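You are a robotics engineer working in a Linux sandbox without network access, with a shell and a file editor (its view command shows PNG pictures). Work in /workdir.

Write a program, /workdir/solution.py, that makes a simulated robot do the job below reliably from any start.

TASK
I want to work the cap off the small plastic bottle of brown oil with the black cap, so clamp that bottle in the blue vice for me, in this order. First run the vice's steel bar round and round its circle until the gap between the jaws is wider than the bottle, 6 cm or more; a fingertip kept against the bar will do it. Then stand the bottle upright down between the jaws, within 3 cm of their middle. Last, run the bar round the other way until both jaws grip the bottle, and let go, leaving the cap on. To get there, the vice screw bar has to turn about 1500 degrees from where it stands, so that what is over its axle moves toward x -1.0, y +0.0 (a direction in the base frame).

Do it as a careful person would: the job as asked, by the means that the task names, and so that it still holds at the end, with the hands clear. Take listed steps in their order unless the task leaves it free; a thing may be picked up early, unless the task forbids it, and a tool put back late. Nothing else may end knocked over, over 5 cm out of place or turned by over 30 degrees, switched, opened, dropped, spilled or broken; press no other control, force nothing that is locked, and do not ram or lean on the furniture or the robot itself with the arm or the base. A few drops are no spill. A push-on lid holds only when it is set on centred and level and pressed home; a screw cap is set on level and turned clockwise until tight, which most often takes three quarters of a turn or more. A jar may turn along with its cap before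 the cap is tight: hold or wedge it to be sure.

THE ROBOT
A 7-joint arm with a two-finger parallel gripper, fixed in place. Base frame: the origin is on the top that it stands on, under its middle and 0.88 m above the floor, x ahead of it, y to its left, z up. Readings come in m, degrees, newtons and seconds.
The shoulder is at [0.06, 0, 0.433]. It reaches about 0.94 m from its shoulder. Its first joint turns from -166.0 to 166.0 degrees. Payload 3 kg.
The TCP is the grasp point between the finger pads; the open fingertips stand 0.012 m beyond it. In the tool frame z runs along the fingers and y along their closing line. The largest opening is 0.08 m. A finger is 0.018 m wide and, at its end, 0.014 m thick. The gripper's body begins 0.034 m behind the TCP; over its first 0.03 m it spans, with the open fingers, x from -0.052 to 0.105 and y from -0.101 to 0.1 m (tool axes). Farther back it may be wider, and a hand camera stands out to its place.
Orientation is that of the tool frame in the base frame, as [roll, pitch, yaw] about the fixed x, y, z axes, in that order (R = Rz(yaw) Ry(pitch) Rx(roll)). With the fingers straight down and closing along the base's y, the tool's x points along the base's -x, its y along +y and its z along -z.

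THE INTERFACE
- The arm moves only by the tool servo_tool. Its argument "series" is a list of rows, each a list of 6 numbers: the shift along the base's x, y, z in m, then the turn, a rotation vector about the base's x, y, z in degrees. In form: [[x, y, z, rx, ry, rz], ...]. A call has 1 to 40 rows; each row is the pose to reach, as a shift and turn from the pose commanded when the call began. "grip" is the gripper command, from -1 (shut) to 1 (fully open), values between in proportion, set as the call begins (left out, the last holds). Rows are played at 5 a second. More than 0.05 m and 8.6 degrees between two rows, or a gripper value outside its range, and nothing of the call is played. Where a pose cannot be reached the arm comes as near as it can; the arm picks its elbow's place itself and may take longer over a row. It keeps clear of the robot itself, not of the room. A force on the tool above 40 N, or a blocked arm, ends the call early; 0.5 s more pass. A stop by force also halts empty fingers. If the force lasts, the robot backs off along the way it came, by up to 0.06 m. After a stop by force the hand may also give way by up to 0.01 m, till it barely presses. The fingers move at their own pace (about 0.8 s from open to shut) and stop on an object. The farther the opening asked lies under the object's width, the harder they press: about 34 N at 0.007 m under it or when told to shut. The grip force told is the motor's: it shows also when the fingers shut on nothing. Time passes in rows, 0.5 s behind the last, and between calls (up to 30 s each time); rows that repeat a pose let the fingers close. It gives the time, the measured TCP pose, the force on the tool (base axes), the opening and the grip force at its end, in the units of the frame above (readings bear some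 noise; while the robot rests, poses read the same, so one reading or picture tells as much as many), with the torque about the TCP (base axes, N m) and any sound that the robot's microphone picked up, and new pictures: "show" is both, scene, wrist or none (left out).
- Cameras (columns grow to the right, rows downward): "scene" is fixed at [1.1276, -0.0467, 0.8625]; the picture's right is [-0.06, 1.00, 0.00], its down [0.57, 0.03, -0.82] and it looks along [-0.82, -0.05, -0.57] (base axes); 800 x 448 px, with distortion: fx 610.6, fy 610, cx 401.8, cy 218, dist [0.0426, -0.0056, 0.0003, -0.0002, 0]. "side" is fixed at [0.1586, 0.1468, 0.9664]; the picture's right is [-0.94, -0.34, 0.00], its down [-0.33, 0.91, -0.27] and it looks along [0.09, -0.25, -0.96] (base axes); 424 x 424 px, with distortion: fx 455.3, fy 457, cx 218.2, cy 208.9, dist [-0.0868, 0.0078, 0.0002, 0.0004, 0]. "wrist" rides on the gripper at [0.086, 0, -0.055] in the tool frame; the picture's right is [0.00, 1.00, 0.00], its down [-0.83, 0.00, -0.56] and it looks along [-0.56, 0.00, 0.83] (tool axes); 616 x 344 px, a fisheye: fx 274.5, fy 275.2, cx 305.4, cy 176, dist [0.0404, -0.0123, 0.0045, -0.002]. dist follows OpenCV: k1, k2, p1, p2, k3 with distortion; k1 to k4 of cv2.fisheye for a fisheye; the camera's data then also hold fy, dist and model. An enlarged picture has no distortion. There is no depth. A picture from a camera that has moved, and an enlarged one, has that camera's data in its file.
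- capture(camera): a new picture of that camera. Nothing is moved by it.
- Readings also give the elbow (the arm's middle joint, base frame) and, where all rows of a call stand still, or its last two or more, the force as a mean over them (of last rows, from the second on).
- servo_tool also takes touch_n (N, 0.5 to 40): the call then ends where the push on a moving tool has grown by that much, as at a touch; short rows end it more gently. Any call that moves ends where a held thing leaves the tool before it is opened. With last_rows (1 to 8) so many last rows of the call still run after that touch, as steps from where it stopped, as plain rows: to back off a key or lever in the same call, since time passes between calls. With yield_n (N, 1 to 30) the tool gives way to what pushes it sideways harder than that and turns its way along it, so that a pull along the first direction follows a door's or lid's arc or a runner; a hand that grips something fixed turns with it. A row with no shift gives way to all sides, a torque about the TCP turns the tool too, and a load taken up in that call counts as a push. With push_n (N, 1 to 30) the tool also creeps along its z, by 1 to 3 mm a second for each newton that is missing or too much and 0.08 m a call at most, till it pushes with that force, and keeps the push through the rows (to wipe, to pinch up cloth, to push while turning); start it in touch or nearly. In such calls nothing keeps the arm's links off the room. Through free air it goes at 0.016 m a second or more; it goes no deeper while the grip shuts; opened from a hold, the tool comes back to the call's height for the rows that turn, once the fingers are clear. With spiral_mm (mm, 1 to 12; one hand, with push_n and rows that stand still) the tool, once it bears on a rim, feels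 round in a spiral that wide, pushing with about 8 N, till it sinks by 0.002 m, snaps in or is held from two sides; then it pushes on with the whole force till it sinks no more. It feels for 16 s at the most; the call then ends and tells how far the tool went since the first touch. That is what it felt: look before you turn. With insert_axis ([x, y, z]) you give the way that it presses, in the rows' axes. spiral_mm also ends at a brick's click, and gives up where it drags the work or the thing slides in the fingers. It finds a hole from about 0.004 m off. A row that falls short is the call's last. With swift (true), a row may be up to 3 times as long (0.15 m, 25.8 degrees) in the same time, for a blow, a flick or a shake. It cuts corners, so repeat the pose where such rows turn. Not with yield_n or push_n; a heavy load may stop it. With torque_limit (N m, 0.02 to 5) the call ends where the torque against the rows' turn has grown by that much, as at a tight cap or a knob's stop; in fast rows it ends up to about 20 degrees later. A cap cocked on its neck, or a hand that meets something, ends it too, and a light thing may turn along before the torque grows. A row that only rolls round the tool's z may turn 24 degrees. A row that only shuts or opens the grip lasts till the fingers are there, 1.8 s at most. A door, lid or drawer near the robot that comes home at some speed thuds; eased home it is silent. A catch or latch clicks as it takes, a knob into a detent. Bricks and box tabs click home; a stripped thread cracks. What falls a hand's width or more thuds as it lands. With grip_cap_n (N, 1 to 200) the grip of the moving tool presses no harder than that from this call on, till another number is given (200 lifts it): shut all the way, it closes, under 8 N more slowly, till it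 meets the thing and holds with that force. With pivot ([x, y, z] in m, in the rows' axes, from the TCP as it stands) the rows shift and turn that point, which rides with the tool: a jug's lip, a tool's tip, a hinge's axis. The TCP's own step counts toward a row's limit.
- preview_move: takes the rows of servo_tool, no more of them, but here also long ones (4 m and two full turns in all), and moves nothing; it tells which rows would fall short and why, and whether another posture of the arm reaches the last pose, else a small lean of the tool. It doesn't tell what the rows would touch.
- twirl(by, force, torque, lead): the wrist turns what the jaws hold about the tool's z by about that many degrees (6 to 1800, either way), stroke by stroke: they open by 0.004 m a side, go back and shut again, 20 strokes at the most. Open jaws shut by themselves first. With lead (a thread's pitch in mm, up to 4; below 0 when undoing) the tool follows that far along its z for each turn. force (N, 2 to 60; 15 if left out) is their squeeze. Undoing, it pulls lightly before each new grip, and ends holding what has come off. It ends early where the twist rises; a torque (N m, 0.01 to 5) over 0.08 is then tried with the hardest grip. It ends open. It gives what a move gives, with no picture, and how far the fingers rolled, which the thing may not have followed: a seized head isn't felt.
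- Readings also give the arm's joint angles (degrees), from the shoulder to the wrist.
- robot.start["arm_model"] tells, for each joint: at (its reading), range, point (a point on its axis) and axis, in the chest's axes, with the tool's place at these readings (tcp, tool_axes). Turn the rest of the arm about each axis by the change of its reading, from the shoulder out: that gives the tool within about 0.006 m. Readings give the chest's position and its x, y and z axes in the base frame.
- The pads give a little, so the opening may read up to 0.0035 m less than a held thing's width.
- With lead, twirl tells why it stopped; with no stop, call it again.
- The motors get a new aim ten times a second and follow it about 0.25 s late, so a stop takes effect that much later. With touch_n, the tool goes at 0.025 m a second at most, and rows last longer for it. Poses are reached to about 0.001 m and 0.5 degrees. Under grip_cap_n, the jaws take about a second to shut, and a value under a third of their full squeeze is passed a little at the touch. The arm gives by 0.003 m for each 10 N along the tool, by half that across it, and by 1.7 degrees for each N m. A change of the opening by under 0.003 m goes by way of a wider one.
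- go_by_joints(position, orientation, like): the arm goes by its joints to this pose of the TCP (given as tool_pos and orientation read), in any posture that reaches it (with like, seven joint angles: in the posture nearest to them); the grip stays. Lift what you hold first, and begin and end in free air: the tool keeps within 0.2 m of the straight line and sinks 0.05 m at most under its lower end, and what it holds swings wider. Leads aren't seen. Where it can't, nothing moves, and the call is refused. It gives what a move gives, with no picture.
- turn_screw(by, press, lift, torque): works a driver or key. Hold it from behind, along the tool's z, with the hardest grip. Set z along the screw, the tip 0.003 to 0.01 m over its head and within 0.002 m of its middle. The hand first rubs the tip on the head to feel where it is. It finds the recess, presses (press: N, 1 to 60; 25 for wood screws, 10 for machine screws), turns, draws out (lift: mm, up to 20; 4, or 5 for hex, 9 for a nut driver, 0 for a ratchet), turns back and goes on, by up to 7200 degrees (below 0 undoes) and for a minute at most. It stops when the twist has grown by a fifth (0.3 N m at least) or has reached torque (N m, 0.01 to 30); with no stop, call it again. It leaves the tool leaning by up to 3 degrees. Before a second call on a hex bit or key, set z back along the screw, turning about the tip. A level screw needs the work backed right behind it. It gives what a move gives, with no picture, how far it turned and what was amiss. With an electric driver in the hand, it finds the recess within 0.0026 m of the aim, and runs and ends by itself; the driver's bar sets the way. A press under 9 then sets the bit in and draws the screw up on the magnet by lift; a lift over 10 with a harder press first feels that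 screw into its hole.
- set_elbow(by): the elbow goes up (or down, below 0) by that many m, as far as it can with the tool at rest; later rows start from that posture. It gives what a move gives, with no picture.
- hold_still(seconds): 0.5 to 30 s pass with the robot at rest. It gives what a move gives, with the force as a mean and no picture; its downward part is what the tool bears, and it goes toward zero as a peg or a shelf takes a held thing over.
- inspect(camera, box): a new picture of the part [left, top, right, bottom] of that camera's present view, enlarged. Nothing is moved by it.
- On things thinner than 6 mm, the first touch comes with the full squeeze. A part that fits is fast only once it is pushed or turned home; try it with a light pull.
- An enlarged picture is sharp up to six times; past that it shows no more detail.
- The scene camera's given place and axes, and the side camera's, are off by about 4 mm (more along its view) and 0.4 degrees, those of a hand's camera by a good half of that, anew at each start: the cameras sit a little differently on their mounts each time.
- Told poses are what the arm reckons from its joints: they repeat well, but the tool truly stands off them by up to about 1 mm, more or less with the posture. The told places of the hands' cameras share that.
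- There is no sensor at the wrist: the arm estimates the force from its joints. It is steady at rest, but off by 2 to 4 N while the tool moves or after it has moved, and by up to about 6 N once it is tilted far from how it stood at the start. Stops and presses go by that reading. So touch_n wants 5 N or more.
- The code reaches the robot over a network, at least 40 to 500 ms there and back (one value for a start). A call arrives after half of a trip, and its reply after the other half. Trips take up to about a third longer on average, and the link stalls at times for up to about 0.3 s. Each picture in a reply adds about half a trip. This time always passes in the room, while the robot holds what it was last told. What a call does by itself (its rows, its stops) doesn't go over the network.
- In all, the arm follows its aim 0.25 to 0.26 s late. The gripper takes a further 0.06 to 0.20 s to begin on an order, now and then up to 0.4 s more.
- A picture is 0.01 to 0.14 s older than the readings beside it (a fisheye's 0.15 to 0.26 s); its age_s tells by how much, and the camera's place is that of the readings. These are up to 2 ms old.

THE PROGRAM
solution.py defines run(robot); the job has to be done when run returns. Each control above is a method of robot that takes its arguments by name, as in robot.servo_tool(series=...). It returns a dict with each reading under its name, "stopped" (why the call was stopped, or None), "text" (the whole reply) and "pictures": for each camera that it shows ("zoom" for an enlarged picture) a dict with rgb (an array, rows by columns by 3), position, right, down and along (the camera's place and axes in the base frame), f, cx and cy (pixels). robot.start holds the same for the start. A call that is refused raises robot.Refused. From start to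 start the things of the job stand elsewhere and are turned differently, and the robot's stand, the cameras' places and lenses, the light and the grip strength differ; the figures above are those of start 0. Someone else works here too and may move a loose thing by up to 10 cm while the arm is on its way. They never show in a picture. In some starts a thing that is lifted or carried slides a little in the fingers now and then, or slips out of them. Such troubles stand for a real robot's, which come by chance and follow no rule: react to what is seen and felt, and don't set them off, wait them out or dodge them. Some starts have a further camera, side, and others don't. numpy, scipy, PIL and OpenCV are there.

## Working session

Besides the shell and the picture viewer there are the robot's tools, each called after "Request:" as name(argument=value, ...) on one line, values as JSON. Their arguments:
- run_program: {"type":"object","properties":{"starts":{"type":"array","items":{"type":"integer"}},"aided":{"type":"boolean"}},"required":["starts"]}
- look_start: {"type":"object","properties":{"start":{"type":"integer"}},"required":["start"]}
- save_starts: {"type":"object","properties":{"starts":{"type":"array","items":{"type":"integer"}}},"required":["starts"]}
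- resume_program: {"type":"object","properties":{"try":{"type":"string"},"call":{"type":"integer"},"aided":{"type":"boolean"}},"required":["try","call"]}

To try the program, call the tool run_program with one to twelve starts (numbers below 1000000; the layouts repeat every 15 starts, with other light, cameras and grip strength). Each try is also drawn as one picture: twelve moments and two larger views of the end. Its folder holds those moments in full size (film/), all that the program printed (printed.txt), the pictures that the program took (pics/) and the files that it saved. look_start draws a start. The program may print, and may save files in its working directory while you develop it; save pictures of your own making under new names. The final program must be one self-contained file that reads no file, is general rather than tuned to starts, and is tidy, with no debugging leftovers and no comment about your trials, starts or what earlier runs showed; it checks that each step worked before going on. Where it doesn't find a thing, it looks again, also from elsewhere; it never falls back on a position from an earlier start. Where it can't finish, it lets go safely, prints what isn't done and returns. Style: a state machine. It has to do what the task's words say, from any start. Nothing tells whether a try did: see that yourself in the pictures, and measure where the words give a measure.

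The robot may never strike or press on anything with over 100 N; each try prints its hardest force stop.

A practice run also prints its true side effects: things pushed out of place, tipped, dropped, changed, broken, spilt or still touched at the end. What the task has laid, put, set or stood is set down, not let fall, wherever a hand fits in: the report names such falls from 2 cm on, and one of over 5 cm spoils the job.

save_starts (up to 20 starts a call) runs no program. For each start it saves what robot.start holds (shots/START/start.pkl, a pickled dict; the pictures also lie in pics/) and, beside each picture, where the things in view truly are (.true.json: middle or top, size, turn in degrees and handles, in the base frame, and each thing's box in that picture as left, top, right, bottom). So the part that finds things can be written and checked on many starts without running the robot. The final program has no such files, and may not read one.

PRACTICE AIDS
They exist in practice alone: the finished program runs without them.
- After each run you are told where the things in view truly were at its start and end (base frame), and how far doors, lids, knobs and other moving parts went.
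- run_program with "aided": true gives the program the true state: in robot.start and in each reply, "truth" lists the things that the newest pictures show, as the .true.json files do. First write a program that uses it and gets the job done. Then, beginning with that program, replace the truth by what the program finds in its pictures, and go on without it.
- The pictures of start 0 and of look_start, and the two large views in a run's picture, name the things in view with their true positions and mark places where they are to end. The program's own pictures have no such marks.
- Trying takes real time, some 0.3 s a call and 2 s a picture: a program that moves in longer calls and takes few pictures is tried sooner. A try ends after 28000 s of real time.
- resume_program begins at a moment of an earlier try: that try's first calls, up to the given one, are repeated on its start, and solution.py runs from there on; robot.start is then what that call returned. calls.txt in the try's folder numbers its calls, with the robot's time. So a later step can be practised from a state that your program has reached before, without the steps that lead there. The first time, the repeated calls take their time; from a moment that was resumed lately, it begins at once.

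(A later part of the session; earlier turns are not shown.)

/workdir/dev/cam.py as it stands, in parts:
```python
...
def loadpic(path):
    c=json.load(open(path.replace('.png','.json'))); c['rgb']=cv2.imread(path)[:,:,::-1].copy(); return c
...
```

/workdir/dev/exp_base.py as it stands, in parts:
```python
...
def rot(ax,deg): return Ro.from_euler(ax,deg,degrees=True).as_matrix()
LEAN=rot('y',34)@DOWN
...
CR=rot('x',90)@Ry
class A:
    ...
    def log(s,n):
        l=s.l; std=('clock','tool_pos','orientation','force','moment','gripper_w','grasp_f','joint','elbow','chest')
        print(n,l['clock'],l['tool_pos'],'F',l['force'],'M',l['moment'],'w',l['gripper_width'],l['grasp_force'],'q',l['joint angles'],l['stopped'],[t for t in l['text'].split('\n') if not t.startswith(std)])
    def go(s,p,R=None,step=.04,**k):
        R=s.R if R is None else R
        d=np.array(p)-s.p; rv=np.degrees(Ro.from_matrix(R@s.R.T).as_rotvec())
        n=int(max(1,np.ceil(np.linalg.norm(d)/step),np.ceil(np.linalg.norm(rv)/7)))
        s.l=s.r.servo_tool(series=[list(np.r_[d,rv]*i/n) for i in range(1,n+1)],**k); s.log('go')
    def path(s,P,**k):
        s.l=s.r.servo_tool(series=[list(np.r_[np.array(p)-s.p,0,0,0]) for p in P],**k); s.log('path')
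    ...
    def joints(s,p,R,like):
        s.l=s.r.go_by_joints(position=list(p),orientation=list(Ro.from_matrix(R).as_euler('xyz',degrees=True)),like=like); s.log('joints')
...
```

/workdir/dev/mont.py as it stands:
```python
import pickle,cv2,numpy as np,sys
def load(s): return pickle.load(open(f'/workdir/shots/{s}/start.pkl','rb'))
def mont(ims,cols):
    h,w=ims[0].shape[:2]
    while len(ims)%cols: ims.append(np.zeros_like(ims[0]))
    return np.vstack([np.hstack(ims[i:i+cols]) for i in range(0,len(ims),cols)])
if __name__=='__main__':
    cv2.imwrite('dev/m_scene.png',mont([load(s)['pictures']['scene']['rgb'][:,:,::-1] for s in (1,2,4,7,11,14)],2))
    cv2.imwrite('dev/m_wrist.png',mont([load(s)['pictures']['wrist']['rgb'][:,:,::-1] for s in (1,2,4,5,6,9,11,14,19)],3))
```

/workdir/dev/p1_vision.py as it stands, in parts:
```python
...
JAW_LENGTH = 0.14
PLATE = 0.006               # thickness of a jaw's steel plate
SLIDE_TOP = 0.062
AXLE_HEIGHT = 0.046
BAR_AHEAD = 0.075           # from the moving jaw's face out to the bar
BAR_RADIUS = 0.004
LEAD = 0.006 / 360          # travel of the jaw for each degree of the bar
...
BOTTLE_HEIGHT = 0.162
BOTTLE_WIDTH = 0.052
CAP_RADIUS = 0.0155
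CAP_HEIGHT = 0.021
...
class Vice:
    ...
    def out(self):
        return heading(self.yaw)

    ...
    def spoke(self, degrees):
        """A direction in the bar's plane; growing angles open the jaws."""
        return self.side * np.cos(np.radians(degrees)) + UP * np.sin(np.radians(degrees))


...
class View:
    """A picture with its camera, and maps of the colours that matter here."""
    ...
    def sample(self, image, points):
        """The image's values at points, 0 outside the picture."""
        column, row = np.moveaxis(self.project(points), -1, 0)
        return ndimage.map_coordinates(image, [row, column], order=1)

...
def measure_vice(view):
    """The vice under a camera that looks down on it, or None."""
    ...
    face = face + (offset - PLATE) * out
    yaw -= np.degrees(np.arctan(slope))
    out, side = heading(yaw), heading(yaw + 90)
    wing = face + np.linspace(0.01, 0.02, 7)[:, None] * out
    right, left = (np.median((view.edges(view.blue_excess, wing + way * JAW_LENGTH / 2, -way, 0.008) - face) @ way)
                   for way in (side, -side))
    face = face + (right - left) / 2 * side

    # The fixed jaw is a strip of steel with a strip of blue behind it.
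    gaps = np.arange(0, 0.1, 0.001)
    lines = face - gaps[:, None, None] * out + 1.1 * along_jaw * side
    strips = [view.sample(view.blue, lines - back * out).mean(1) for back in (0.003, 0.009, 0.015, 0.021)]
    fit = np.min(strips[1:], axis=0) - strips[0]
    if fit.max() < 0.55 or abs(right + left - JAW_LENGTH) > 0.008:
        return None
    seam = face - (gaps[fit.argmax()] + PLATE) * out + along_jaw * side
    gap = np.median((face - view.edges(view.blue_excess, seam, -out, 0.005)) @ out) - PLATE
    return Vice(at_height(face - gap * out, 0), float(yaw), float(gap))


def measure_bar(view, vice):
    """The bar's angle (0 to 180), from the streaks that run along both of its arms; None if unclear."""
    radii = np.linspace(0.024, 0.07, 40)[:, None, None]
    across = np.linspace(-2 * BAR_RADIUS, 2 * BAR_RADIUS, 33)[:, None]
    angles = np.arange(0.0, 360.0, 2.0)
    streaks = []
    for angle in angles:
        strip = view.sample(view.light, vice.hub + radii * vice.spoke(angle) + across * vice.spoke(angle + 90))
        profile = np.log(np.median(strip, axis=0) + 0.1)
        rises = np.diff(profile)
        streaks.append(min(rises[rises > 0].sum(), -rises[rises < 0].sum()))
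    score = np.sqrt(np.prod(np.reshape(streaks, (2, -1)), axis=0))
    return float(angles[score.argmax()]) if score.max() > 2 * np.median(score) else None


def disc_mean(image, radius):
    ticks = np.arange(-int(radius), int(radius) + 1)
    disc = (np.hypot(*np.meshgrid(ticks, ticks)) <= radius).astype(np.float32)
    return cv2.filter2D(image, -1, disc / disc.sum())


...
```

```bash
cd /workdir; cat dev/exp_base.py - > solution.py <<'E'
import pickle
def run(robot):
    a=A(robot)
    T={t['name']:t for t in robot.start['truth']}
    x=T['vice jaw']['centre'][0]; r=.057
    rng=np.random.default_rng(int(abs(a.p[0])*1e4)); D=[]
    def pt(th,now): return [x+r*np.cos(np.radians(th)),-.232-(now-2700)/360*.006,.046+r*np.sin(np.radians(th))]
    for i in range(8):
        a.joints([x+.04,-.12,.32],LEAN,[-20,0,0,130,0,80,-10])
        for p in ([x+.04,-.14,.30],[x+.04,-.11,.26]):
            a.go(p,LEAN,grip=1); c=robot.capture(camera='wrist'); T={t['name']:t for t in c['truth']}; now=T['vice screw bar']['now']
            D.append((c['pictures']['wrist'],now,x))
        if i==7: break
        a.joints([x,-.35,.30],rot('x',50)@Ry,[-60,30,0,115,25,80,20])
        th=(now%180)+90
        a.go(np.array(pt(th,now))+[0,-.07,0],CR,grip=-1)
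        a.go(pt(th,now),CR,step=.02)
        a.path([pt(t,now) for t in np.linspace(th,th+75+rng.uniform(20,28),9)[1:]])
        a.go(a.p+[0,-.07,0],CR)
        a.go([x,-.35,.30],rot('x',50)@Ry)
    pickle.dump(D,open('bars.pkl','wb'))
E
```

```text
(no output)
```

Request:
run_program(starts=[1,4,11], aided=true)

```text
start 1: the program ran to its end; ended at 142 s after 82 calls; force stops 0; side effects: none; picture: runs/005_start1/film.png
truly, at the start (base frame, m): vice screw bar middle [0.35, -0.23, 0.046], turned to 2700.0 degrees (shut 0.0, open 200.0); linseed oil bottle middle [0.336, 0.038, 0.079], turned -4.0 degrees; vice jaw middle [0.35, -0.155, 0.07], slid to 0.045 (shut 0.0, open 0.08); lid middle [0.336, 0.038, 0.154], turned -4.0 degrees
truly, at the end (base frame, m): vice screw bar middle [0.35, -0.233, 0.046], turned to 2892.7 degrees (shut 0.0, open 200.0); linseed oil bottle middle [0.336, 0.038, 0.079], turned -4.0 degrees; vice jaw middle [0.35, -0.159, 0.07], slid to 0.0482 (shut 0.0, open 0.08); lid middle [0.336, 0.038, 0.154], turned -4.0 degrees; pasteboard care card middle [0.35, 0.155, 0.0], turned 4.0 degrees; bench scale tare button middle [0.205, 0.184, 0.019], slid to -0.0 (shut 0.0, open 0.002)
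truly, parts that move: vice screw bar turns from 0 (shut) to 200 (open) degrees: 2700 at the start, 2700 to 2892.7 on the way, 2892.7 at the end; vice jaw slides from 0 (shut) to 80 (open) mm: 45 at the start, 45 to 48.2 on the way, 48.2 at the end; bench scale tare button slides from 0 (shut) to 2 (open) mm: -0 at the start, -0 to -0 on the way, -0 at the end; wax drawer slides from 0 (shut) to 330 (open) mm: 0 at the start, 0 to 0 on the way, 0 at the end
-0.49, 0.15, 0.06] w 0.0798 0.1 q [-59.1, 20.7, -1.5, 112.7, 22.7, 92.7, 20.9] None []
go 107.8 [0.3142, -0.3041, 0.003] F [3.0, 0.5, 1.5] M [-0.26, 0.24, 0.06] w 0.0 26.2 q [-66.2, 80.8, 1.4, 74.0, 25.7, 112.1, 11.8] None []
go 109.5 [0.3138, -0.234, 0.0014] F [3.4, 0.0, 1.4] M [-0.27, 0.05, 0.18] w 0.0 26.3 q [-64.5, 74.3, 3.2, 91.4, 27.0, 101.5, 9.1] None []
path 112.0 [0.4006, -0.2337, 0.0198] F [2.9, 1.3, 0.1] M [-0.35, 0.12, 0.13] w 0.0 26.3 q [-60.8, 75.8, 7.5, 83.6, 31.9, 104.0, 16.9] None []
go 113.3 [0.4005, -0.3047, 0.02] F [4.1, 1.4, 0.7] M [-0.22, 0.19, 0.26] w 0.0 26.3 q [-63.3, 84.3, 6.6, 63.8, 30.4, 114.9, 21.3] None []
go 115.9 [0.3495, -0.3497, 0.3003] F [1.0, 1.3, -0.5] M [-0.18, 0.23, -0.03] w 0.0 26.8 q [-59.7, 20.6, -0.9, 112.8, 22.5, 92.7, 20.8] None []
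joints 118.3 [0.39, -0.1201, 0.32] F [0.1, 1.2, 0.1] M [-0.26, -0.11, 0.02] w 0.0 26.8 q [-20.4, -4.2, 5.1, 139.4, -8.8, 78.0, -11.1] None []
go 120.0 [0.3896, -0.1397, 0.2994] F [-0.4, 3.0, 0.7] M [-0.42, -0.09, 0.11] w 0.0798 0.1 q [-21.7, -1.1, 3.6, 139.3, -9.8, 74.8, -12.6] None []
go 121.9 [0.3903, -0.1101, 0.2606] F [1.2, 1.4, -0.2] M [-0.22, -0.04, 0.01] w 0.0798 0.1 q [-19.7, 2.3, 5.3, 142.1, -9.0, 68.9, -8.7] None []
joints 124.9 [0.3497, -0.35, 0.3004] F [2.3, 3.2, 1.6] M [-0.57, 0.1, 0.11] w 0.0798 0.0 q [-58.8, 20.5, -1.8, 112.8, 22.8, 92.7, 20.5] None []
go 127.4 [0.3401, -0.3052, -0.0101] F [2.6, 0.4, 2.3] M [-0.46, 0.17, 0.19] w 0.0 26.8 q [-65.7, 85.1, 3.5, 67.4, 26.7, 113.2, 15.0] None []
go 129.1 [0.3386, -0.2345, -0.0107] F [3.6, 0.0, 1.9] M [-0.31, 0.2, 0.28] w 0.0 26.6 q [-62.9, 77.6, 4.0, 86.2, 28.5, 102.6, 11.2] None []
path 131.6 [0.4069, -0.235, 0.0417] F [2.5, -0.1, -0.2] M [-0.33, 0.31, 0.14] w 0.0 26.7 q [-60.2, 72.6, 7.4, 85.8, 32.8, 104.7, 17.6] None []
go 133.0 [0.407, -0.3053, 0.0421] F [3.1, 1.7, 0.4] M [-0.15, 0.11, 0.15] w 0.0 26.5 q [-62.8, 80.8, 6.4, 66.9, 31.3, 115.3, 21.9] None []
go 135.4 [0.3505, -0.3492, 0.3002] F [1.9, 1.5, 0.7] M [-0.23, 0.06, 0.07] w 0.0 26.9 q [-59.3, 20.5, -1.3, 113.0, 22.8, 92.5, 20.9] None []
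joints 137.9 [0.3895, -0.1201, 0.3203] F [-0.4, 1.2, 0.5] M [-0.39, -0.22, -0.12] w 0.0 26.1 q [-22.7, -4.4, 7.3, 139.5, -8.4, 78.0, -11.3] None []
go 139.5 [0.3906, -0.1405, 0.2995] F [1.4, 2.3, 0.5] M [-0.28, 0.08, -0.05] w 0.0796 0.1 q [-24.0, -1.0, 5.9, 139.2, -9.9, 74.8, -12.8] None []
go 141.4 [0.3894, -0.1093, 0.2603] F [0.1, 1.2, -0.3] M [-0.32, 0.03, -0.16] w 0.0796 0.0 q [-22.0, 2.3, 7.6, 142.3, -8.9, 68.8, -8.5] None []

start 4: the program ran to its end; ended at 127 s after 82 calls; force stops 0; side effects: none; picture: runs/005_start4/film.png
truly, at the start (base frame, m): vice screw bar middle [0.4, -0.23, 0.046], turned to 2700.0 degrees (shut 0.0, open 200.0); linseed oil bottle middle [0.358, 0.067, 0.079], turned 81.0 degrees; vice jaw middle [0.4, -0.155, 0.07], slid to 0.045 (shut 0.0, open 0.08)
truly, at the end (base frame, m): vice screw bar middle [0.4, -0.233, 0.046], turned to 2895.5 degrees (shut 0.0, open 200.0); linseed oil bottle middle [0.358, 0.067, 0.079], turned 81.0 degrees; vice jaw middle [0.4, -0.159, 0.07], slid to 0.0483 (shut 0.0, open 0.08); lid middle [0.358, 0.067, 0.154], turned 81.0 degrees; pasteboard care card middle [0.4, 0.155, 0.0], turned 4.0 degrees; bench scale tare button middle [0.255, 0.184, 0.019], slid to -0.0 (shut 0.0, open 0.002)
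truly, parts that move: vice screw bar turns from 0 (shut) to 200 (open) degrees: 2700 at the start, 2700 to 2895.5 on the way, 2895.5 at the end; vice jaw slides from 0 (shut) to 80 (open) mm: 45 at the start, 45 to 48.3 on the way, 48.3 at the end; bench scale tare button slides from 0 (shut) to 2 (open) mm: -0 at the start, -0 to -0 on the way, -0 at the end; wax drawer slides from 0 (shut) to 330 (open) mm: 0 at the start, 0 to 0 on the way, 0 at the end
32, 0.29, -0.01] w 0.08 0.0 q [-56.6, 24.3, 0.1, 107.1, 25.1, 92.9, 24.5] None []
go 96.1 [0.368, -0.3041, -0.0015] F [0.2, -1.7, 0.2] M [0.31, 0.12, -0.16] w 0.0 16.7 q [-64.6, 86.1, 5.0, 64.2, 28.2, 114.8, 18.3] None []
go 97.6 [0.3674, -0.2347, -0.0001] F [0.5, -1.6, -1.0] M [0.3, 0.11, 0.08] w 0.0 16.5 q [-61.8, 77.2, 5.6, 84.5, 30.0, 103.2, 13.5] None []
path 100.0 [0.4517, -0.2346, 0.0209] F [-1.3, -2.3, -1.8] M [0.26, 0.08, -0.13] w 0.0 16.6 q [-58.3, 79.6, 9.6, 75.1, 34.7, 105.8, 21.9] None []
go 101.2 [0.4518, -0.3053, 0.0217] F [-0.3, -1.4, 0.2] M [0.04, 0.11, 0.04] w 0.0 16.6 q [-60.4, 91.3, 9.4, 49.9, 33.0, 118.9, 28.1] None []
go 103.7 [0.4, -0.3491, 0.2996] F [0.5, 0.3, -1.0] M [0.09, 0.22, 0.15] w 0.0 16.3 q [-57.8, 24.5, 1.5, 107.1, 25.0, 92.9, 25.2] None []
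joints 105.9 [0.4405, -0.1195, 0.3197] F [-0.1, -1.9, -1.2] M [0.3, 0.14, 0.27] w 0.0 16.5 q [-15.8, 3.5, 2.2, 129.9, -8.1, 80.1, -10.1] None []
go 107.3 [0.4395, -0.1406, 0.3002] F [-0.3, -1.9, -1.2] M [0.2, 0.0, 0.2] w 0.0798 0.0 q [-17.1, 5.9, 0.9, 130.0, -9.1, 77.1, -11.2] None []
go 108.9 [0.4404, -0.1098, 0.26] F [-1.1, -1.7, -1.1] M [0.17, 0.02, 0.14] w 0.0798 0.0 q [-15.3, 9.3, 2.4, 132.6, -8.0, 71.5, -8.0] None []
joints 111.6 [0.4001, -0.3502, 0.2995] F [0.1, -0.7, -0.5] M [0.25, 0.26, -0.04] w 0.0798 0.0 q [-56.7, 24.5, 0.4, 106.9, 24.9, 93.0, 24.8] None []
go 114.0 [0.3916, -0.305, -0.0097] F [-1.1, -1.9, 0.4] M [0.12, 0.05, -0.09] w 0.0 15.6 q [-62.9, 90.1, 5.4, 57.2, 30.4, 116.4, 20.4] None []
go 115.5 [0.3904, -0.234, -0.0105] F [0.0, -2.4, 0.3] M [0.15, 0.11, 0.07] w 0.0 15.3 q [-60.8, 80.8, 6.8, 79.0, 30.9, 104.3, 16.3] None []
path 117.9 [0.4577, -0.2353, 0.0438] F [0.2, -1.7, -1.9] M [0.35, 0.1, 0.06] w 0.0 15.5 q [-58.3, 76.4, 10.1, 77.5, 34.9, 106.4, 23.0] None []
go 119.0 [0.4569, -0.3057, 0.0436] F [-0.3, -1.8, -0.1] M [0.23, 0.01, -0.05] w 0.0 15.3 q [-60.6, 86.8, 9.6, 55.2, 33.6, 118.0, 28.6] None []
go 121.4 [0.3994, -0.3488, 0.3002] F [-0.1, -0.6, -2.2] M [0.3, -0.07, -0.01] w 0.0 15.1 q [-56.6, 24.1, 0.1, 107.4, 25.4, 92.8, 24.6] None []
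joints 123.6 [0.4403, -0.1196, 0.3195] F [-0.2, -2.1, -1.2] M [0.05, 0.06, 0.02] w 0.0 14.8 q [-16.6, 3.5, 2.8, 130.0, -8.0, 80.0, -10.1] None []
go 125.0 [0.4402, -0.1405, 0.3006] F [0.4, -0.5, -1.1] M [-0.12, 0.31, 0.13] w 0.08 0.1 q [-17.8, 6.0, 1.5, 129.8, -9.1, 77.2, -11.4] None []
go 126.6 [0.4401, -0.1096, 0.2599] F [-0.8, -1.4, -0.9] M [-0.11, 0.2, 0.23] w 0.08 0.1 q [-15.8, 9.4, 3.1, 132.5, -8.4, 71.7, -7.6] None []

start 11: the program ran to its end; ended at 120 s after 82 calls; force stops 0; side effects: none; picture: runs/005_start11/film.png
truly, at the start (base frame, m): vice screw bar middle [0.45, -0.23, 0.046], turned to 2700.0 degrees (shut 0.0, open 200.0); linseed oil bottle middle [0.407, 0.075, 0.079], turned -102.0 degrees; vice jaw middle [0.45, -0.155, 0.07], slid to 0.045 (shut 0.0, open 0.08); lid middle [0.407, 0.075, 0.154], turned -102.0 degrees; dial middle [0.4, 0.38, 0.048], turned to 0.0 degrees (shut 0.0, open 355.0); rubber stamp middle [0.4, 0.28, 0.039], turned 0.0 degrees; ink pad middle [0.515, 0.274, 0.007], turned 0.0 degrees; soak timer middle [0.4, 0.38, 0.017], turned 0.0 degrees; ink pad lid middle [0.515, 0.347, 0.003], turned to 180.0 degrees (shut 0.0, open 180.0); offcut tin middle [0.52, 0.43, 0.035], turned 0.0 degrees; pasteboard care card middle [0.45, 0.155, 0.0], turned 4.0 degrees; ash offcut middle [0.514, 0.409, 0.01], turned -10.0 degrees; bench scale tare button middle [0.305, 0.184, 0.019], slid to -0.0 (shut 0.0, open 0.002); ash offcut middle [0.519, 0.43, 0.01], turned 3.0 degrees; felt buffing wheel middle [0.501, 0.6, 0.135], turned to 0.0 degrees (shut 0.0, open 360.0); ash offcut middle [0.524, 0.451, 0.01], turned 2.0 degrees
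truly, at the end (base frame, m): vice screw bar middle [0.45, -0.234, 0.046], turned to 2901.3 degrees (shut 0.0, open 200.0); linseed oil bottle middle [0.407, 0.075, 0.079], turned -102.0 degrees; vice jaw middle [0.45, -0.159, 0.07], slid to 0.0484 (shut 0.0, open 0.08); lid middle [0.407, 0.075, 0.154], turned -102.0 degrees; pasteboard care card middle [0.45, 0.155, 0.0], turned 4.0 degrees; bench scale tare button middle [0.305, 0.184, 0.019], slid to -0.0 (shut 0.0, open 0.002)
truly, parts that move: vice screw bar turns from 0 (shut) to 200 (open) degrees: 2700 at the start, 2700 to 2901.3 on the way, 2901.3 at the end; vice jaw slides from 0 (shut) to 80 (open) mm: 45 at the start, 45 to 48.4 on the way, 48.4 at the end; dial turns from 0 (shut) to 355 (open) degrees: 0 at the start, 0 to 0 on the way, 0 at the end; ink pad lid turns from 0 (shut) to 180 (open) degrees: 180 at the start, 180 to 180 on the way, 180 at the end; bench scale tare button slides from 0 (shut) to 2 (open) mm: -0 at the start, -0 to -0 on the way, -0 at the end; felt buffing wheel turns from 0 (shut) to 360 (open) degrees: 0 at the start, 0 to 0 on the way, 0 at the end; wax drawer slides from 0 (shut) to 330 (open) mm: 0 at the start, 0 to 0 on the way, 0 at the end
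.0 26.8 q [-61.6, 91.5, 7.0, 53.1, 31.8, 117.6, 23.8] None []
go 94.5 [0.4191, -0.2346, -0.0024] F [-1.9, 1.5, 1.0] M [-0.17, 0.15, -0.01] w 0.0 26.6 q [-58.7, 81.4, 7.1, 75.7, 33.5, 105.8, 18.7] None []
path 96.7 [0.5025, -0.2354, 0.0243] F [-1.5, 0.2, -1.0] M [-0.14, 0.23, 0.04] w 0.0 26.3 q [-55.1, 85.1, 11.3, 63.3, 37.5, 109.3, 28.3] None []
go 97.8 [0.5013, -0.2924, 0.0247] F [-2.5, -0.2, 0.8] M [-0.1, 0.21, 0.12] w 0.0 26.5 q [-56.8, 98.8, 12.5, 36.2, 36.9, 121.5, 35.6] None ['out of reach, approached as far as the arm can: row 2 (row 2: joint 2 at its end (1 is at the shoulder); short by 0.012 m and 0.0 degrees)']
go 100.1 [0.4494, -0.3496, 0.2994] F [-1.5, 0.7, 0.2] M [-0.11, -0.02, 0.12] w 0.0 26.7 q [-46.2, 29.1, -7.7, 99.9, 30.4, 95.3, 26.3] None []
joints 101.8 [0.4905, -0.1198, 0.3202] F [-0.6, -1.0, -1.2] M [0.16, -0.04, -0.22] w 0.0 26.6 q [-14.2, 10.8, 1.8, 119.9, -7.3, 82.7, -9.3] None []
go 103.1 [0.4894, -0.1402, 0.3001] F [-1.1, 0.4, -1.1] M [0.07, -0.04, -0.05] w 0.08 0.0 q [-15.3, 13.3, 0.7, 119.7, -8.4, 80.4, -10.8] None []
go 104.3 [0.4903, -0.1102, 0.2598] F [-1.7, 0.5, 0.7] M [0.14, -0.29, -0.14] w 0.08 0.1 q [-13.6, 16.4, 2.0, 122.0, -7.3, 75.3, -7.6] None []
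joints 106.4 [0.4498, -0.3504, 0.3003] F [-2.6, 0.2, -0.2] M [0.07, -0.05, 0.08] w 0.08 0.0 q [-55.0, 29.1, 2.6, 99.8, 26.6, 93.8, 29.0] None []
go 108.8 [0.4422, -0.3038, -0.0106] F [-2.7, 0.8, 0.3] M [-0.07, 0.1, 0.07] w 0.0 24.6 q [-58.1, 98.7, 4.2, 40.5, 37.8, 121.8, 27.3] None []
go 110.2 [0.4439, -0.2358, -0.0107] F [-3.4, 1.2, 0.5] M [-0.12, 0.19, -0.21] w 0.0 24.7 q [-54.0, 85.3, 3.8, 68.1, 38.6, 109.3, 19.3] None []
path 112.4 [0.5074, -0.2345, 0.0493] F [-2.7, 1.5, 0.7] M [-0.15, 0.24, -0.14] w 0.0 24.5 q [-51.9, 80.3, 7.0, 67.4, 42.1, 110.8, 26.4] None []
go 113.8 [0.5074, -0.3045, 0.0494] F [-3.6, 1.2, 0.3] M [-0.05, 0.16, -0.15] w 0.0 24.0 q [-55.5, 96.7, 8.4, 35.5, 41.7, 124.1, 36.6] None []
go 116.0 [0.4498, -0.3504, 0.2991] F [-1.4, -0.2, -0.2] M [0.09, -0.05, 0.03] w 0.0 24.2 q [-48.0, 29.1, -5.6, 99.8, 29.5, 94.8, 26.8] None []
joints 117.8 [0.4899, -0.1206, 0.3204] F [-0.4, -1.5, 0.6] M [0.19, -0.09, -0.31] w 0.0 24.0 q [-15.2, 10.8, 2.7, 119.9, -7.5, 82.7, -9.2] None []
go 119.1 [0.4905, -0.1393, 0.2999] F [-0.7, -0.3, 0.4] M [0.07, 0.07, -0.03] w 0.0796 0.1 q [-16.2, 13.5, 1.7, 119.5, -8.6, 80.5, -10.4] None []
go 120.2 [0.4895, -0.1107, 0.2597] F [-1.0, -0.1, 0.1] M [0.05, -0.23, -0.06] w 0.0796 0.1 q [-14.7, 16.1, 2.9, 122.5, -7.3, 74.9, -7.7] None []
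```

```bash
cd /workdir; python3 - <<'E'
import re
s=open('dev/p1_vision.py').read()
a=s.index('def measure_bar'); b=s.index('def disc_mean')
s=s[:a]+'''def measure_bar(view, vice):
    """The angle (0 to 180) of the bar's upper arm, a streak against the floor; None if unclear."""
    radii = np.linspace(0.05, 0.078, 20)[:, None, None]
    offsets = np.linspace(-2 * BAR_RADIUS, 2 * BAR_RADIUS, 17)[:, None]
    angles = np.arange(0.0, 180.0, 2.0)
    streaks = []
    for angle in angles:
        across = np.cross(vice.spoke(angle), vice.hub - view.position)
        strip = view.sample(view.light, vice.hub + radii * vice.spoke(angle) + offsets * across / np.linalg.norm(across))
        rises = np.diff(np.log(strip + 0.1), axis=1)
        streaks.append(min(np.abs(np.median(part, axis=0)).sum()
                           for half in np.split(rises, 2) for part in np.split(half, 2, axis=1)))
    measure_bar.info = (round(max(streaks), 2), round(np.median(streaks), 2))
    return float(angles[np.argmax(streaks)]) if max(streaks) > 3 * np.median(streaks) else None


'''+s[b:]
s=s.replace('PLATE = 0.006 ','PLATE = 0.007 ').replace('BAR_AHEAD = 0.075','BAR_AHEAD = 0.073').replace('CAP_RADIUS = 0.0155','CAP_RADIUS = 0.0153').replace('BOTTLE_WIDTH = 0.052','BOTTLE_WIDTH = 0.056')
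s=s.replace('(0.003, 0.009, 0.015, 0.021)','(0.004, 0.01, 0.016, 0.021)')
open('dev/p1_vision.py','w').write(s)
E
cat > dev/t4.py <<'E'
import sys,time,json,pickle; sys.path.insert(0,'dev')
from mont import mont
from p1_vision import *
np.set_printoptions(precision=4,suppress=True,linewidth=200)
ims=[]
for s in (1,4,11):
    for i,(p,now,x) in enumerate(pickle.load(open(f'runs/005_start{s}/bars.pkl','rb'))):
        V=View(p); v=measure_vice(V)
        if v is None: print(s,i,'none'); continue
        b=measure_bar(V,v)
        print(s,i,((v.origin-[x,-.11,0])[:2]*1000).round(1),round(v.yaw,1),'gap-now',round((v.gap-now*LEAD)*1000,1),'bar',round(now%180),b,*measure_bar.info)
        if i%2==0: ims.append(p['rgb'][60:290,150:380,::-1])
cv2.imwrite('dev/m.png',mont(ims,8))
E
python3 dev/t4.py
```

```text
1 0 [-0.8 -3.1] -89.9 gap-now 4.2 bar 0 4.0 0.7 0.03
1 1 [-1.  -3.2] -89.5 gap-now 4.7 bar 0 178.0 0.8 0.02
1 2 [-1.1 -2.8] -89.6 gap-now 4.2 bar 26 32.0 0.9 0.03
1 3 [-0.8 -3.1] -89.6 gap-now 4.6 bar 26 28.0 0.98 0.02
1 4 [-1.2 -2.8] -89.8 gap-now 4.2 bar 56 58.0 0.84 0.03
1 5 [-0.8 -3. ] -89.8 gap-now 4.7 bar 56 56.0 0.85 0.02
1 6 [-1.  -2.9] -89.9 gap-now 4.6 bar 83 84.0 0.79 0.02
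1 7 [-0.3 -3.2] -89.8 gap-now 4.6 bar 83 84.0 0.93 0.02
1 8 [-0.8 -2.8] -90.0 gap-now 4.5 bar 111 112.0 0.9 0.02
1 9 [-0.7 -3. ] -89.6 gap-now 4.5 bar 111 114.0 0.92 0.02
1 10 [-1.  -2.9] -89.7 gap-now 4.3 bar 141 142.0 0.75 0.02
1 11 [-0.7 -2.9] -89.8 gap-now 4.7 bar 141 140.0 0.86 0.02
1 12 [-0.7 -2.8] -89.9 gap-now 4.3 bar 169 168.0 0.6 0.02
1 13 [-0.7 -3.2] -89.8 gap-now 4.5 bar 169 168.0 0.73 0.02
1 14 [-1.1 -2.9] -90.0 gap-now 4.3 bar 13 12.0 0.43 0.02
1 15 [-0.8 -2.8] -89.6 gap-now 4.6 bar 13 14.0 0.53 0.02
4 0 [-0.5 -1.8] -90.1 gap-now 2.2 bar 0 0.0 0.8 0.02
4 1 [-0.  -1.5] -90.1 gap-now 2.0 bar 0 0.0 0.67 0.02
4 2 [-0.6 -1.9] -90.0 gap-now 2.3 bar 30 32.0 0.89 0.02
4 3 [-0.6 -1.5] -90.1 gap-now 2.2 bar 30 30.0 1.01 0.02
4 4 [-0.  -1.9] -90.4 gap-now 2.0 bar 58 58.0 1.03 0.02
4 5 [-0.4 -1.7] -90.2 gap-now 2.2 bar 58 58.0 0.93 0.02
4 6 [-0.6 -1.7] -89.9 gap-now 2.4 bar 86 86.0 0.88 0.02
4 7 [-0.3 -1.4] -90.2 gap-now 1.9 bar 86 86.0 0.75 0.02
4 8 [-0.7 -1.6] -89.9 gap-now 2.4 bar 115 118.0 0.86 0.02
4 9 [-0.3 -1.4] -90.0 gap-now 2.1 bar 115 116.0 0.9 0.02
4 10 [-0.4 -2. ] -90.2 gap-now 2.1 bar 145 150.0 0.67 0.02
4 11 [-0.4 -1.5] -90.1 gap-now 1.9 bar 145 148.0 0.81 0.02
4 12 [-0.4 -2.1] -90.1 gap-now 2.0 bar 171 172.0 0.82 0.02
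4 13 [-0.3 -1.3] -90.1 gap-now 2.0 bar 171 170.0 0.84 0.02
4 14 [-0.2 -1.5] -90.1 gap-now 2.4 bar 16 12.0 0.56 0.02
4 15 [-0.4 -1.3] -90.0 gap-now 2.1 bar 16 12.0 0.56 0.02
11 0 [1.9 1.1] -90.2 gap-now 4.0 bar 0 0.0 0.64 0.03
11 1 [1.4 1. ] -90.1 gap-now 4.0 bar 0 0.0 0.69 0.02
11 2 [1.5 1.4] -90.1 gap-now 4.1 bar 27 30.0 0.83 0.03
11 3 [1.8 1.2] -90.1 gap-now 3.9 bar 27 30.0 0.85 0.02
11 4 [1.8 1.5] -90.2 gap-now 4.1 bar 54 54.0 0.89 0.02
11 5 [1.8 0.8] -90.2 gap-now 3.9 bar 54 54.0 0.88 0.02
11 6 [1.8 1.4] -90.2 gap-now 4.1 bar 84 86.0 0.74 0.02
11 7 [2.1 0.7] -90.3 gap-now 4.1 bar 84 84.0 0.81 0.02
11 8 [1.3 1.4] -90.1 gap-now 4.1 bar 116 118.0 0.65 0.01
11 9 [2.3 1.1] -90.2 gap-now 4.2 bar 116 118.0 0.75 0.02
11 10 [1.2 1.6] -90.1 gap-now 4.1 bar 147 148.0 0.74 0.02
11 11 [1.5 1.6] -89.9 gap-now 4.1 bar 147 148.0 0.8 0.02
11 12 [1.5 1.6] -90.1 gap-now 4.1 bar 173 168.0 0.75 0.02
11 13 [2.3 1.4] -90.0 gap-now 4.4 bar 173 172.0 0.71 0.02
11 14 [1.1 1.4] -89.9 gap-now 4.0 bar 21 20.0 0.53 0.03
11 15 [2.6 1.3] -90.0 gap-now 4.5 bar 21 22.0 0.63 0.03
```

View /workdir/dev/m.png

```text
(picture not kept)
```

```bash
cd /workdir; sed -i 's/^    # The fixed jaw is a strip/    measure_vice.info = (round(right + left, 4), round(float(match.max()), 2))\n&/' dev/p1_vision.py; cat > dev/t5.py <<'E'
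import sys,time,json,pickle; sys.path.insert(0,'dev')
from cam import loadpic
from p1_vision import *
for s in range(20):
    p=pickle.load(open(f'shots/{s}/start.pkl','rb'))['pictures']['wrist']
    g=p['rgb'].astype(float).mean(2); out=[]
    for x0,x1 in ((150,220),(390,460)):
        w=g[235:320,x0:x1]; m=w<0.55*np.median(g[225:240,x0:x1]); m=ndimage.binary_opening(m,iterations=2)
        yy,xx=np.nonzero(m); out.append((xx.mean()+x0,yy.mean()+235))
    print(s,p['f'],p['fy'],p['cx'],p['cy'],p['dist'],'spacing',round(out[1][0]-out[0][0],1),'mid',round((out[1][0]+out[0][0])/2-p['cx'],1),round((out[1][1]+out[0][1])/2-p['cy'],1))
for s in (1,4,11):
    for i,(p,now,x) in enumerate(pickle.load(open(f'runs/005_start{s}/bars.pkl','rb'))[:4]):
        v=measure_vice(View(p)); print(s,i,measure_vice.info,round(v.gap-now*LEAD,4))
for n in (2,4,39,67):
    v=measure_vice(View(loadpic(f'runs/003_start0/pics/{n:03d}_wrist.png'))); print(n,measure_vice.info,v.gap)
E
python3 dev/t5.py
```

```text
0 274.5 275.2 305.4 176.0 [ 0.0404 -0.0123  0.0045 -0.002 ] spacing 237.8 mid -3.6 97.3
1 274.5 275.2 305.4 176.0 [ 0.0404 -0.0123  0.0045 -0.002 ] spacing 246.1 mid -2.8 102.4
2 274.5 275.2 305.4 176.0 [ 0.0404 -0.0123  0.0045 -0.002 ] spacing 236.9 mid 5.1 96.2
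3 274.5 275.2 305.4 176.0 [ 0.0404 -0.0123  0.0045 -0.002 ] spacing 236.9 mid -2.2 108.1
4 274.5 275.2 305.4 176.0 [ 0.0404 -0.0123  0.0045 -0.002 ] spacing 230.0 mid -1.4 94.5
5 274.5 275.2 305.4 176.0 [ 0.0404 -0.0123  0.0045 -0.002 ] spacing 226.1 mid -2.7 96.7
6 274.5 275.2 305.4 176.0 [ 0.0404 -0.0123  0.0045 -0.002 ] spacing 225.2 mid 0.9 88.0
7 274.5 275.2 305.4 176.0 [ 0.0404 -0.0123  0.0045 -0.002 ] spacing 232.6 mid -6.9 100.6
8 274.5 275.2 305.4 176.0 [ 0.0404 -0.0123  0.0045 -0.002 ] spacing 238.0 mid -3.7 101.9
9 274.5 275.2 305.4 176.0 [ 0.0404 -0.0123  0.0045 -0.002 ] spacing 233.6 mid -3.9 106.0
10 274.5 275.2 305.4 176.0 [ 0.0404 -0.0123  0.0045 -0.002 ] spacing 239.4 mid 3.6 98.1
11 274.5 275.2 305.4 176.0 [ 0.0404 -0.0123  0.0045 -0.002 ] spacing 239.0 mid 1.3 105.6
12 274.5 275.2 305.4 176.0 [ 0.0404 -0.0123  0.0045 -0.002 ] spacing 233.5 mid -3.9 102.4
13 274.5 275.2 305.4 176.0 [ 0.0404 -0.0123  0.0045 -0.002 ] spacing 227.1 mid -1.1 102.3
14 274.5 275.2 305.4 176.0 [ 0.0404 -0.0123  0.0045 -0.002 ] spacing 231.1 mid -1.5 92.2
15 274.5 275.2 305.4 176.0 [ 0.0404 -0.0123  0.0045 -0.002 ] spacing 232.2 mid 3.9 92.5
16 274.5 275.2 305.4 176.0 [ 0.0404 -0.0123  0.0045 -0.002 ] spacing 233.6 mid -4.7 98.1
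17 274.5 275.2 305.4 176.0 [ 0.0404 -0.0123  0.0045 -0.002 ] spacing 230.6 mid -1.8 97.2
18 274.5 275.2 305.4 176.0 [ 0.0404 -0.0123  0.0045 -0.002 ] spacing 243.7 mid 0.4 101.5
19 274.5 275.2 305.4 176.0 [ 0.0404 -0.0123  0.0045 -0.002 ] spacing 238.0 mid 2.2 93.3
1 0 (np.float64(0.1427), 0.78) 0.0042
1 1 (np.float64(0.1435), 0.91) 0.0047
1 2 (np.float64(0.1432), 0.78) 0.0042
1 3 (np.float64(0.1435), 0.91) 0.0046
4 0 (np.float64(0.1389), 0.78) 0.0022
4 1 (np.float64(0.1392), 0.9) 0.002
4 2 (np.float64(0.1392), 0.78) 0.0023
4 3 (np.float64(0.1389), 0.89) 0.0022
11 0 (np.float64(0.1429), 0.79) 0.004
11 1 (np.float64(0.1429), 0.89) 0.004
11 2 (np.float64(0.1427), 0.79) 0.0041
11 3 (np.float64(0.1427), 0.92) 0.0039
2 (np.float64(0.1416), 0.89) 0.049
4 (np.float64(0.1419), 0.86) 0.048666666666666664
39 (np.float64(0.1419), 0.93) 0.076
67 (np.float64(0.1416), 0.88) 0.07616666666666666
```

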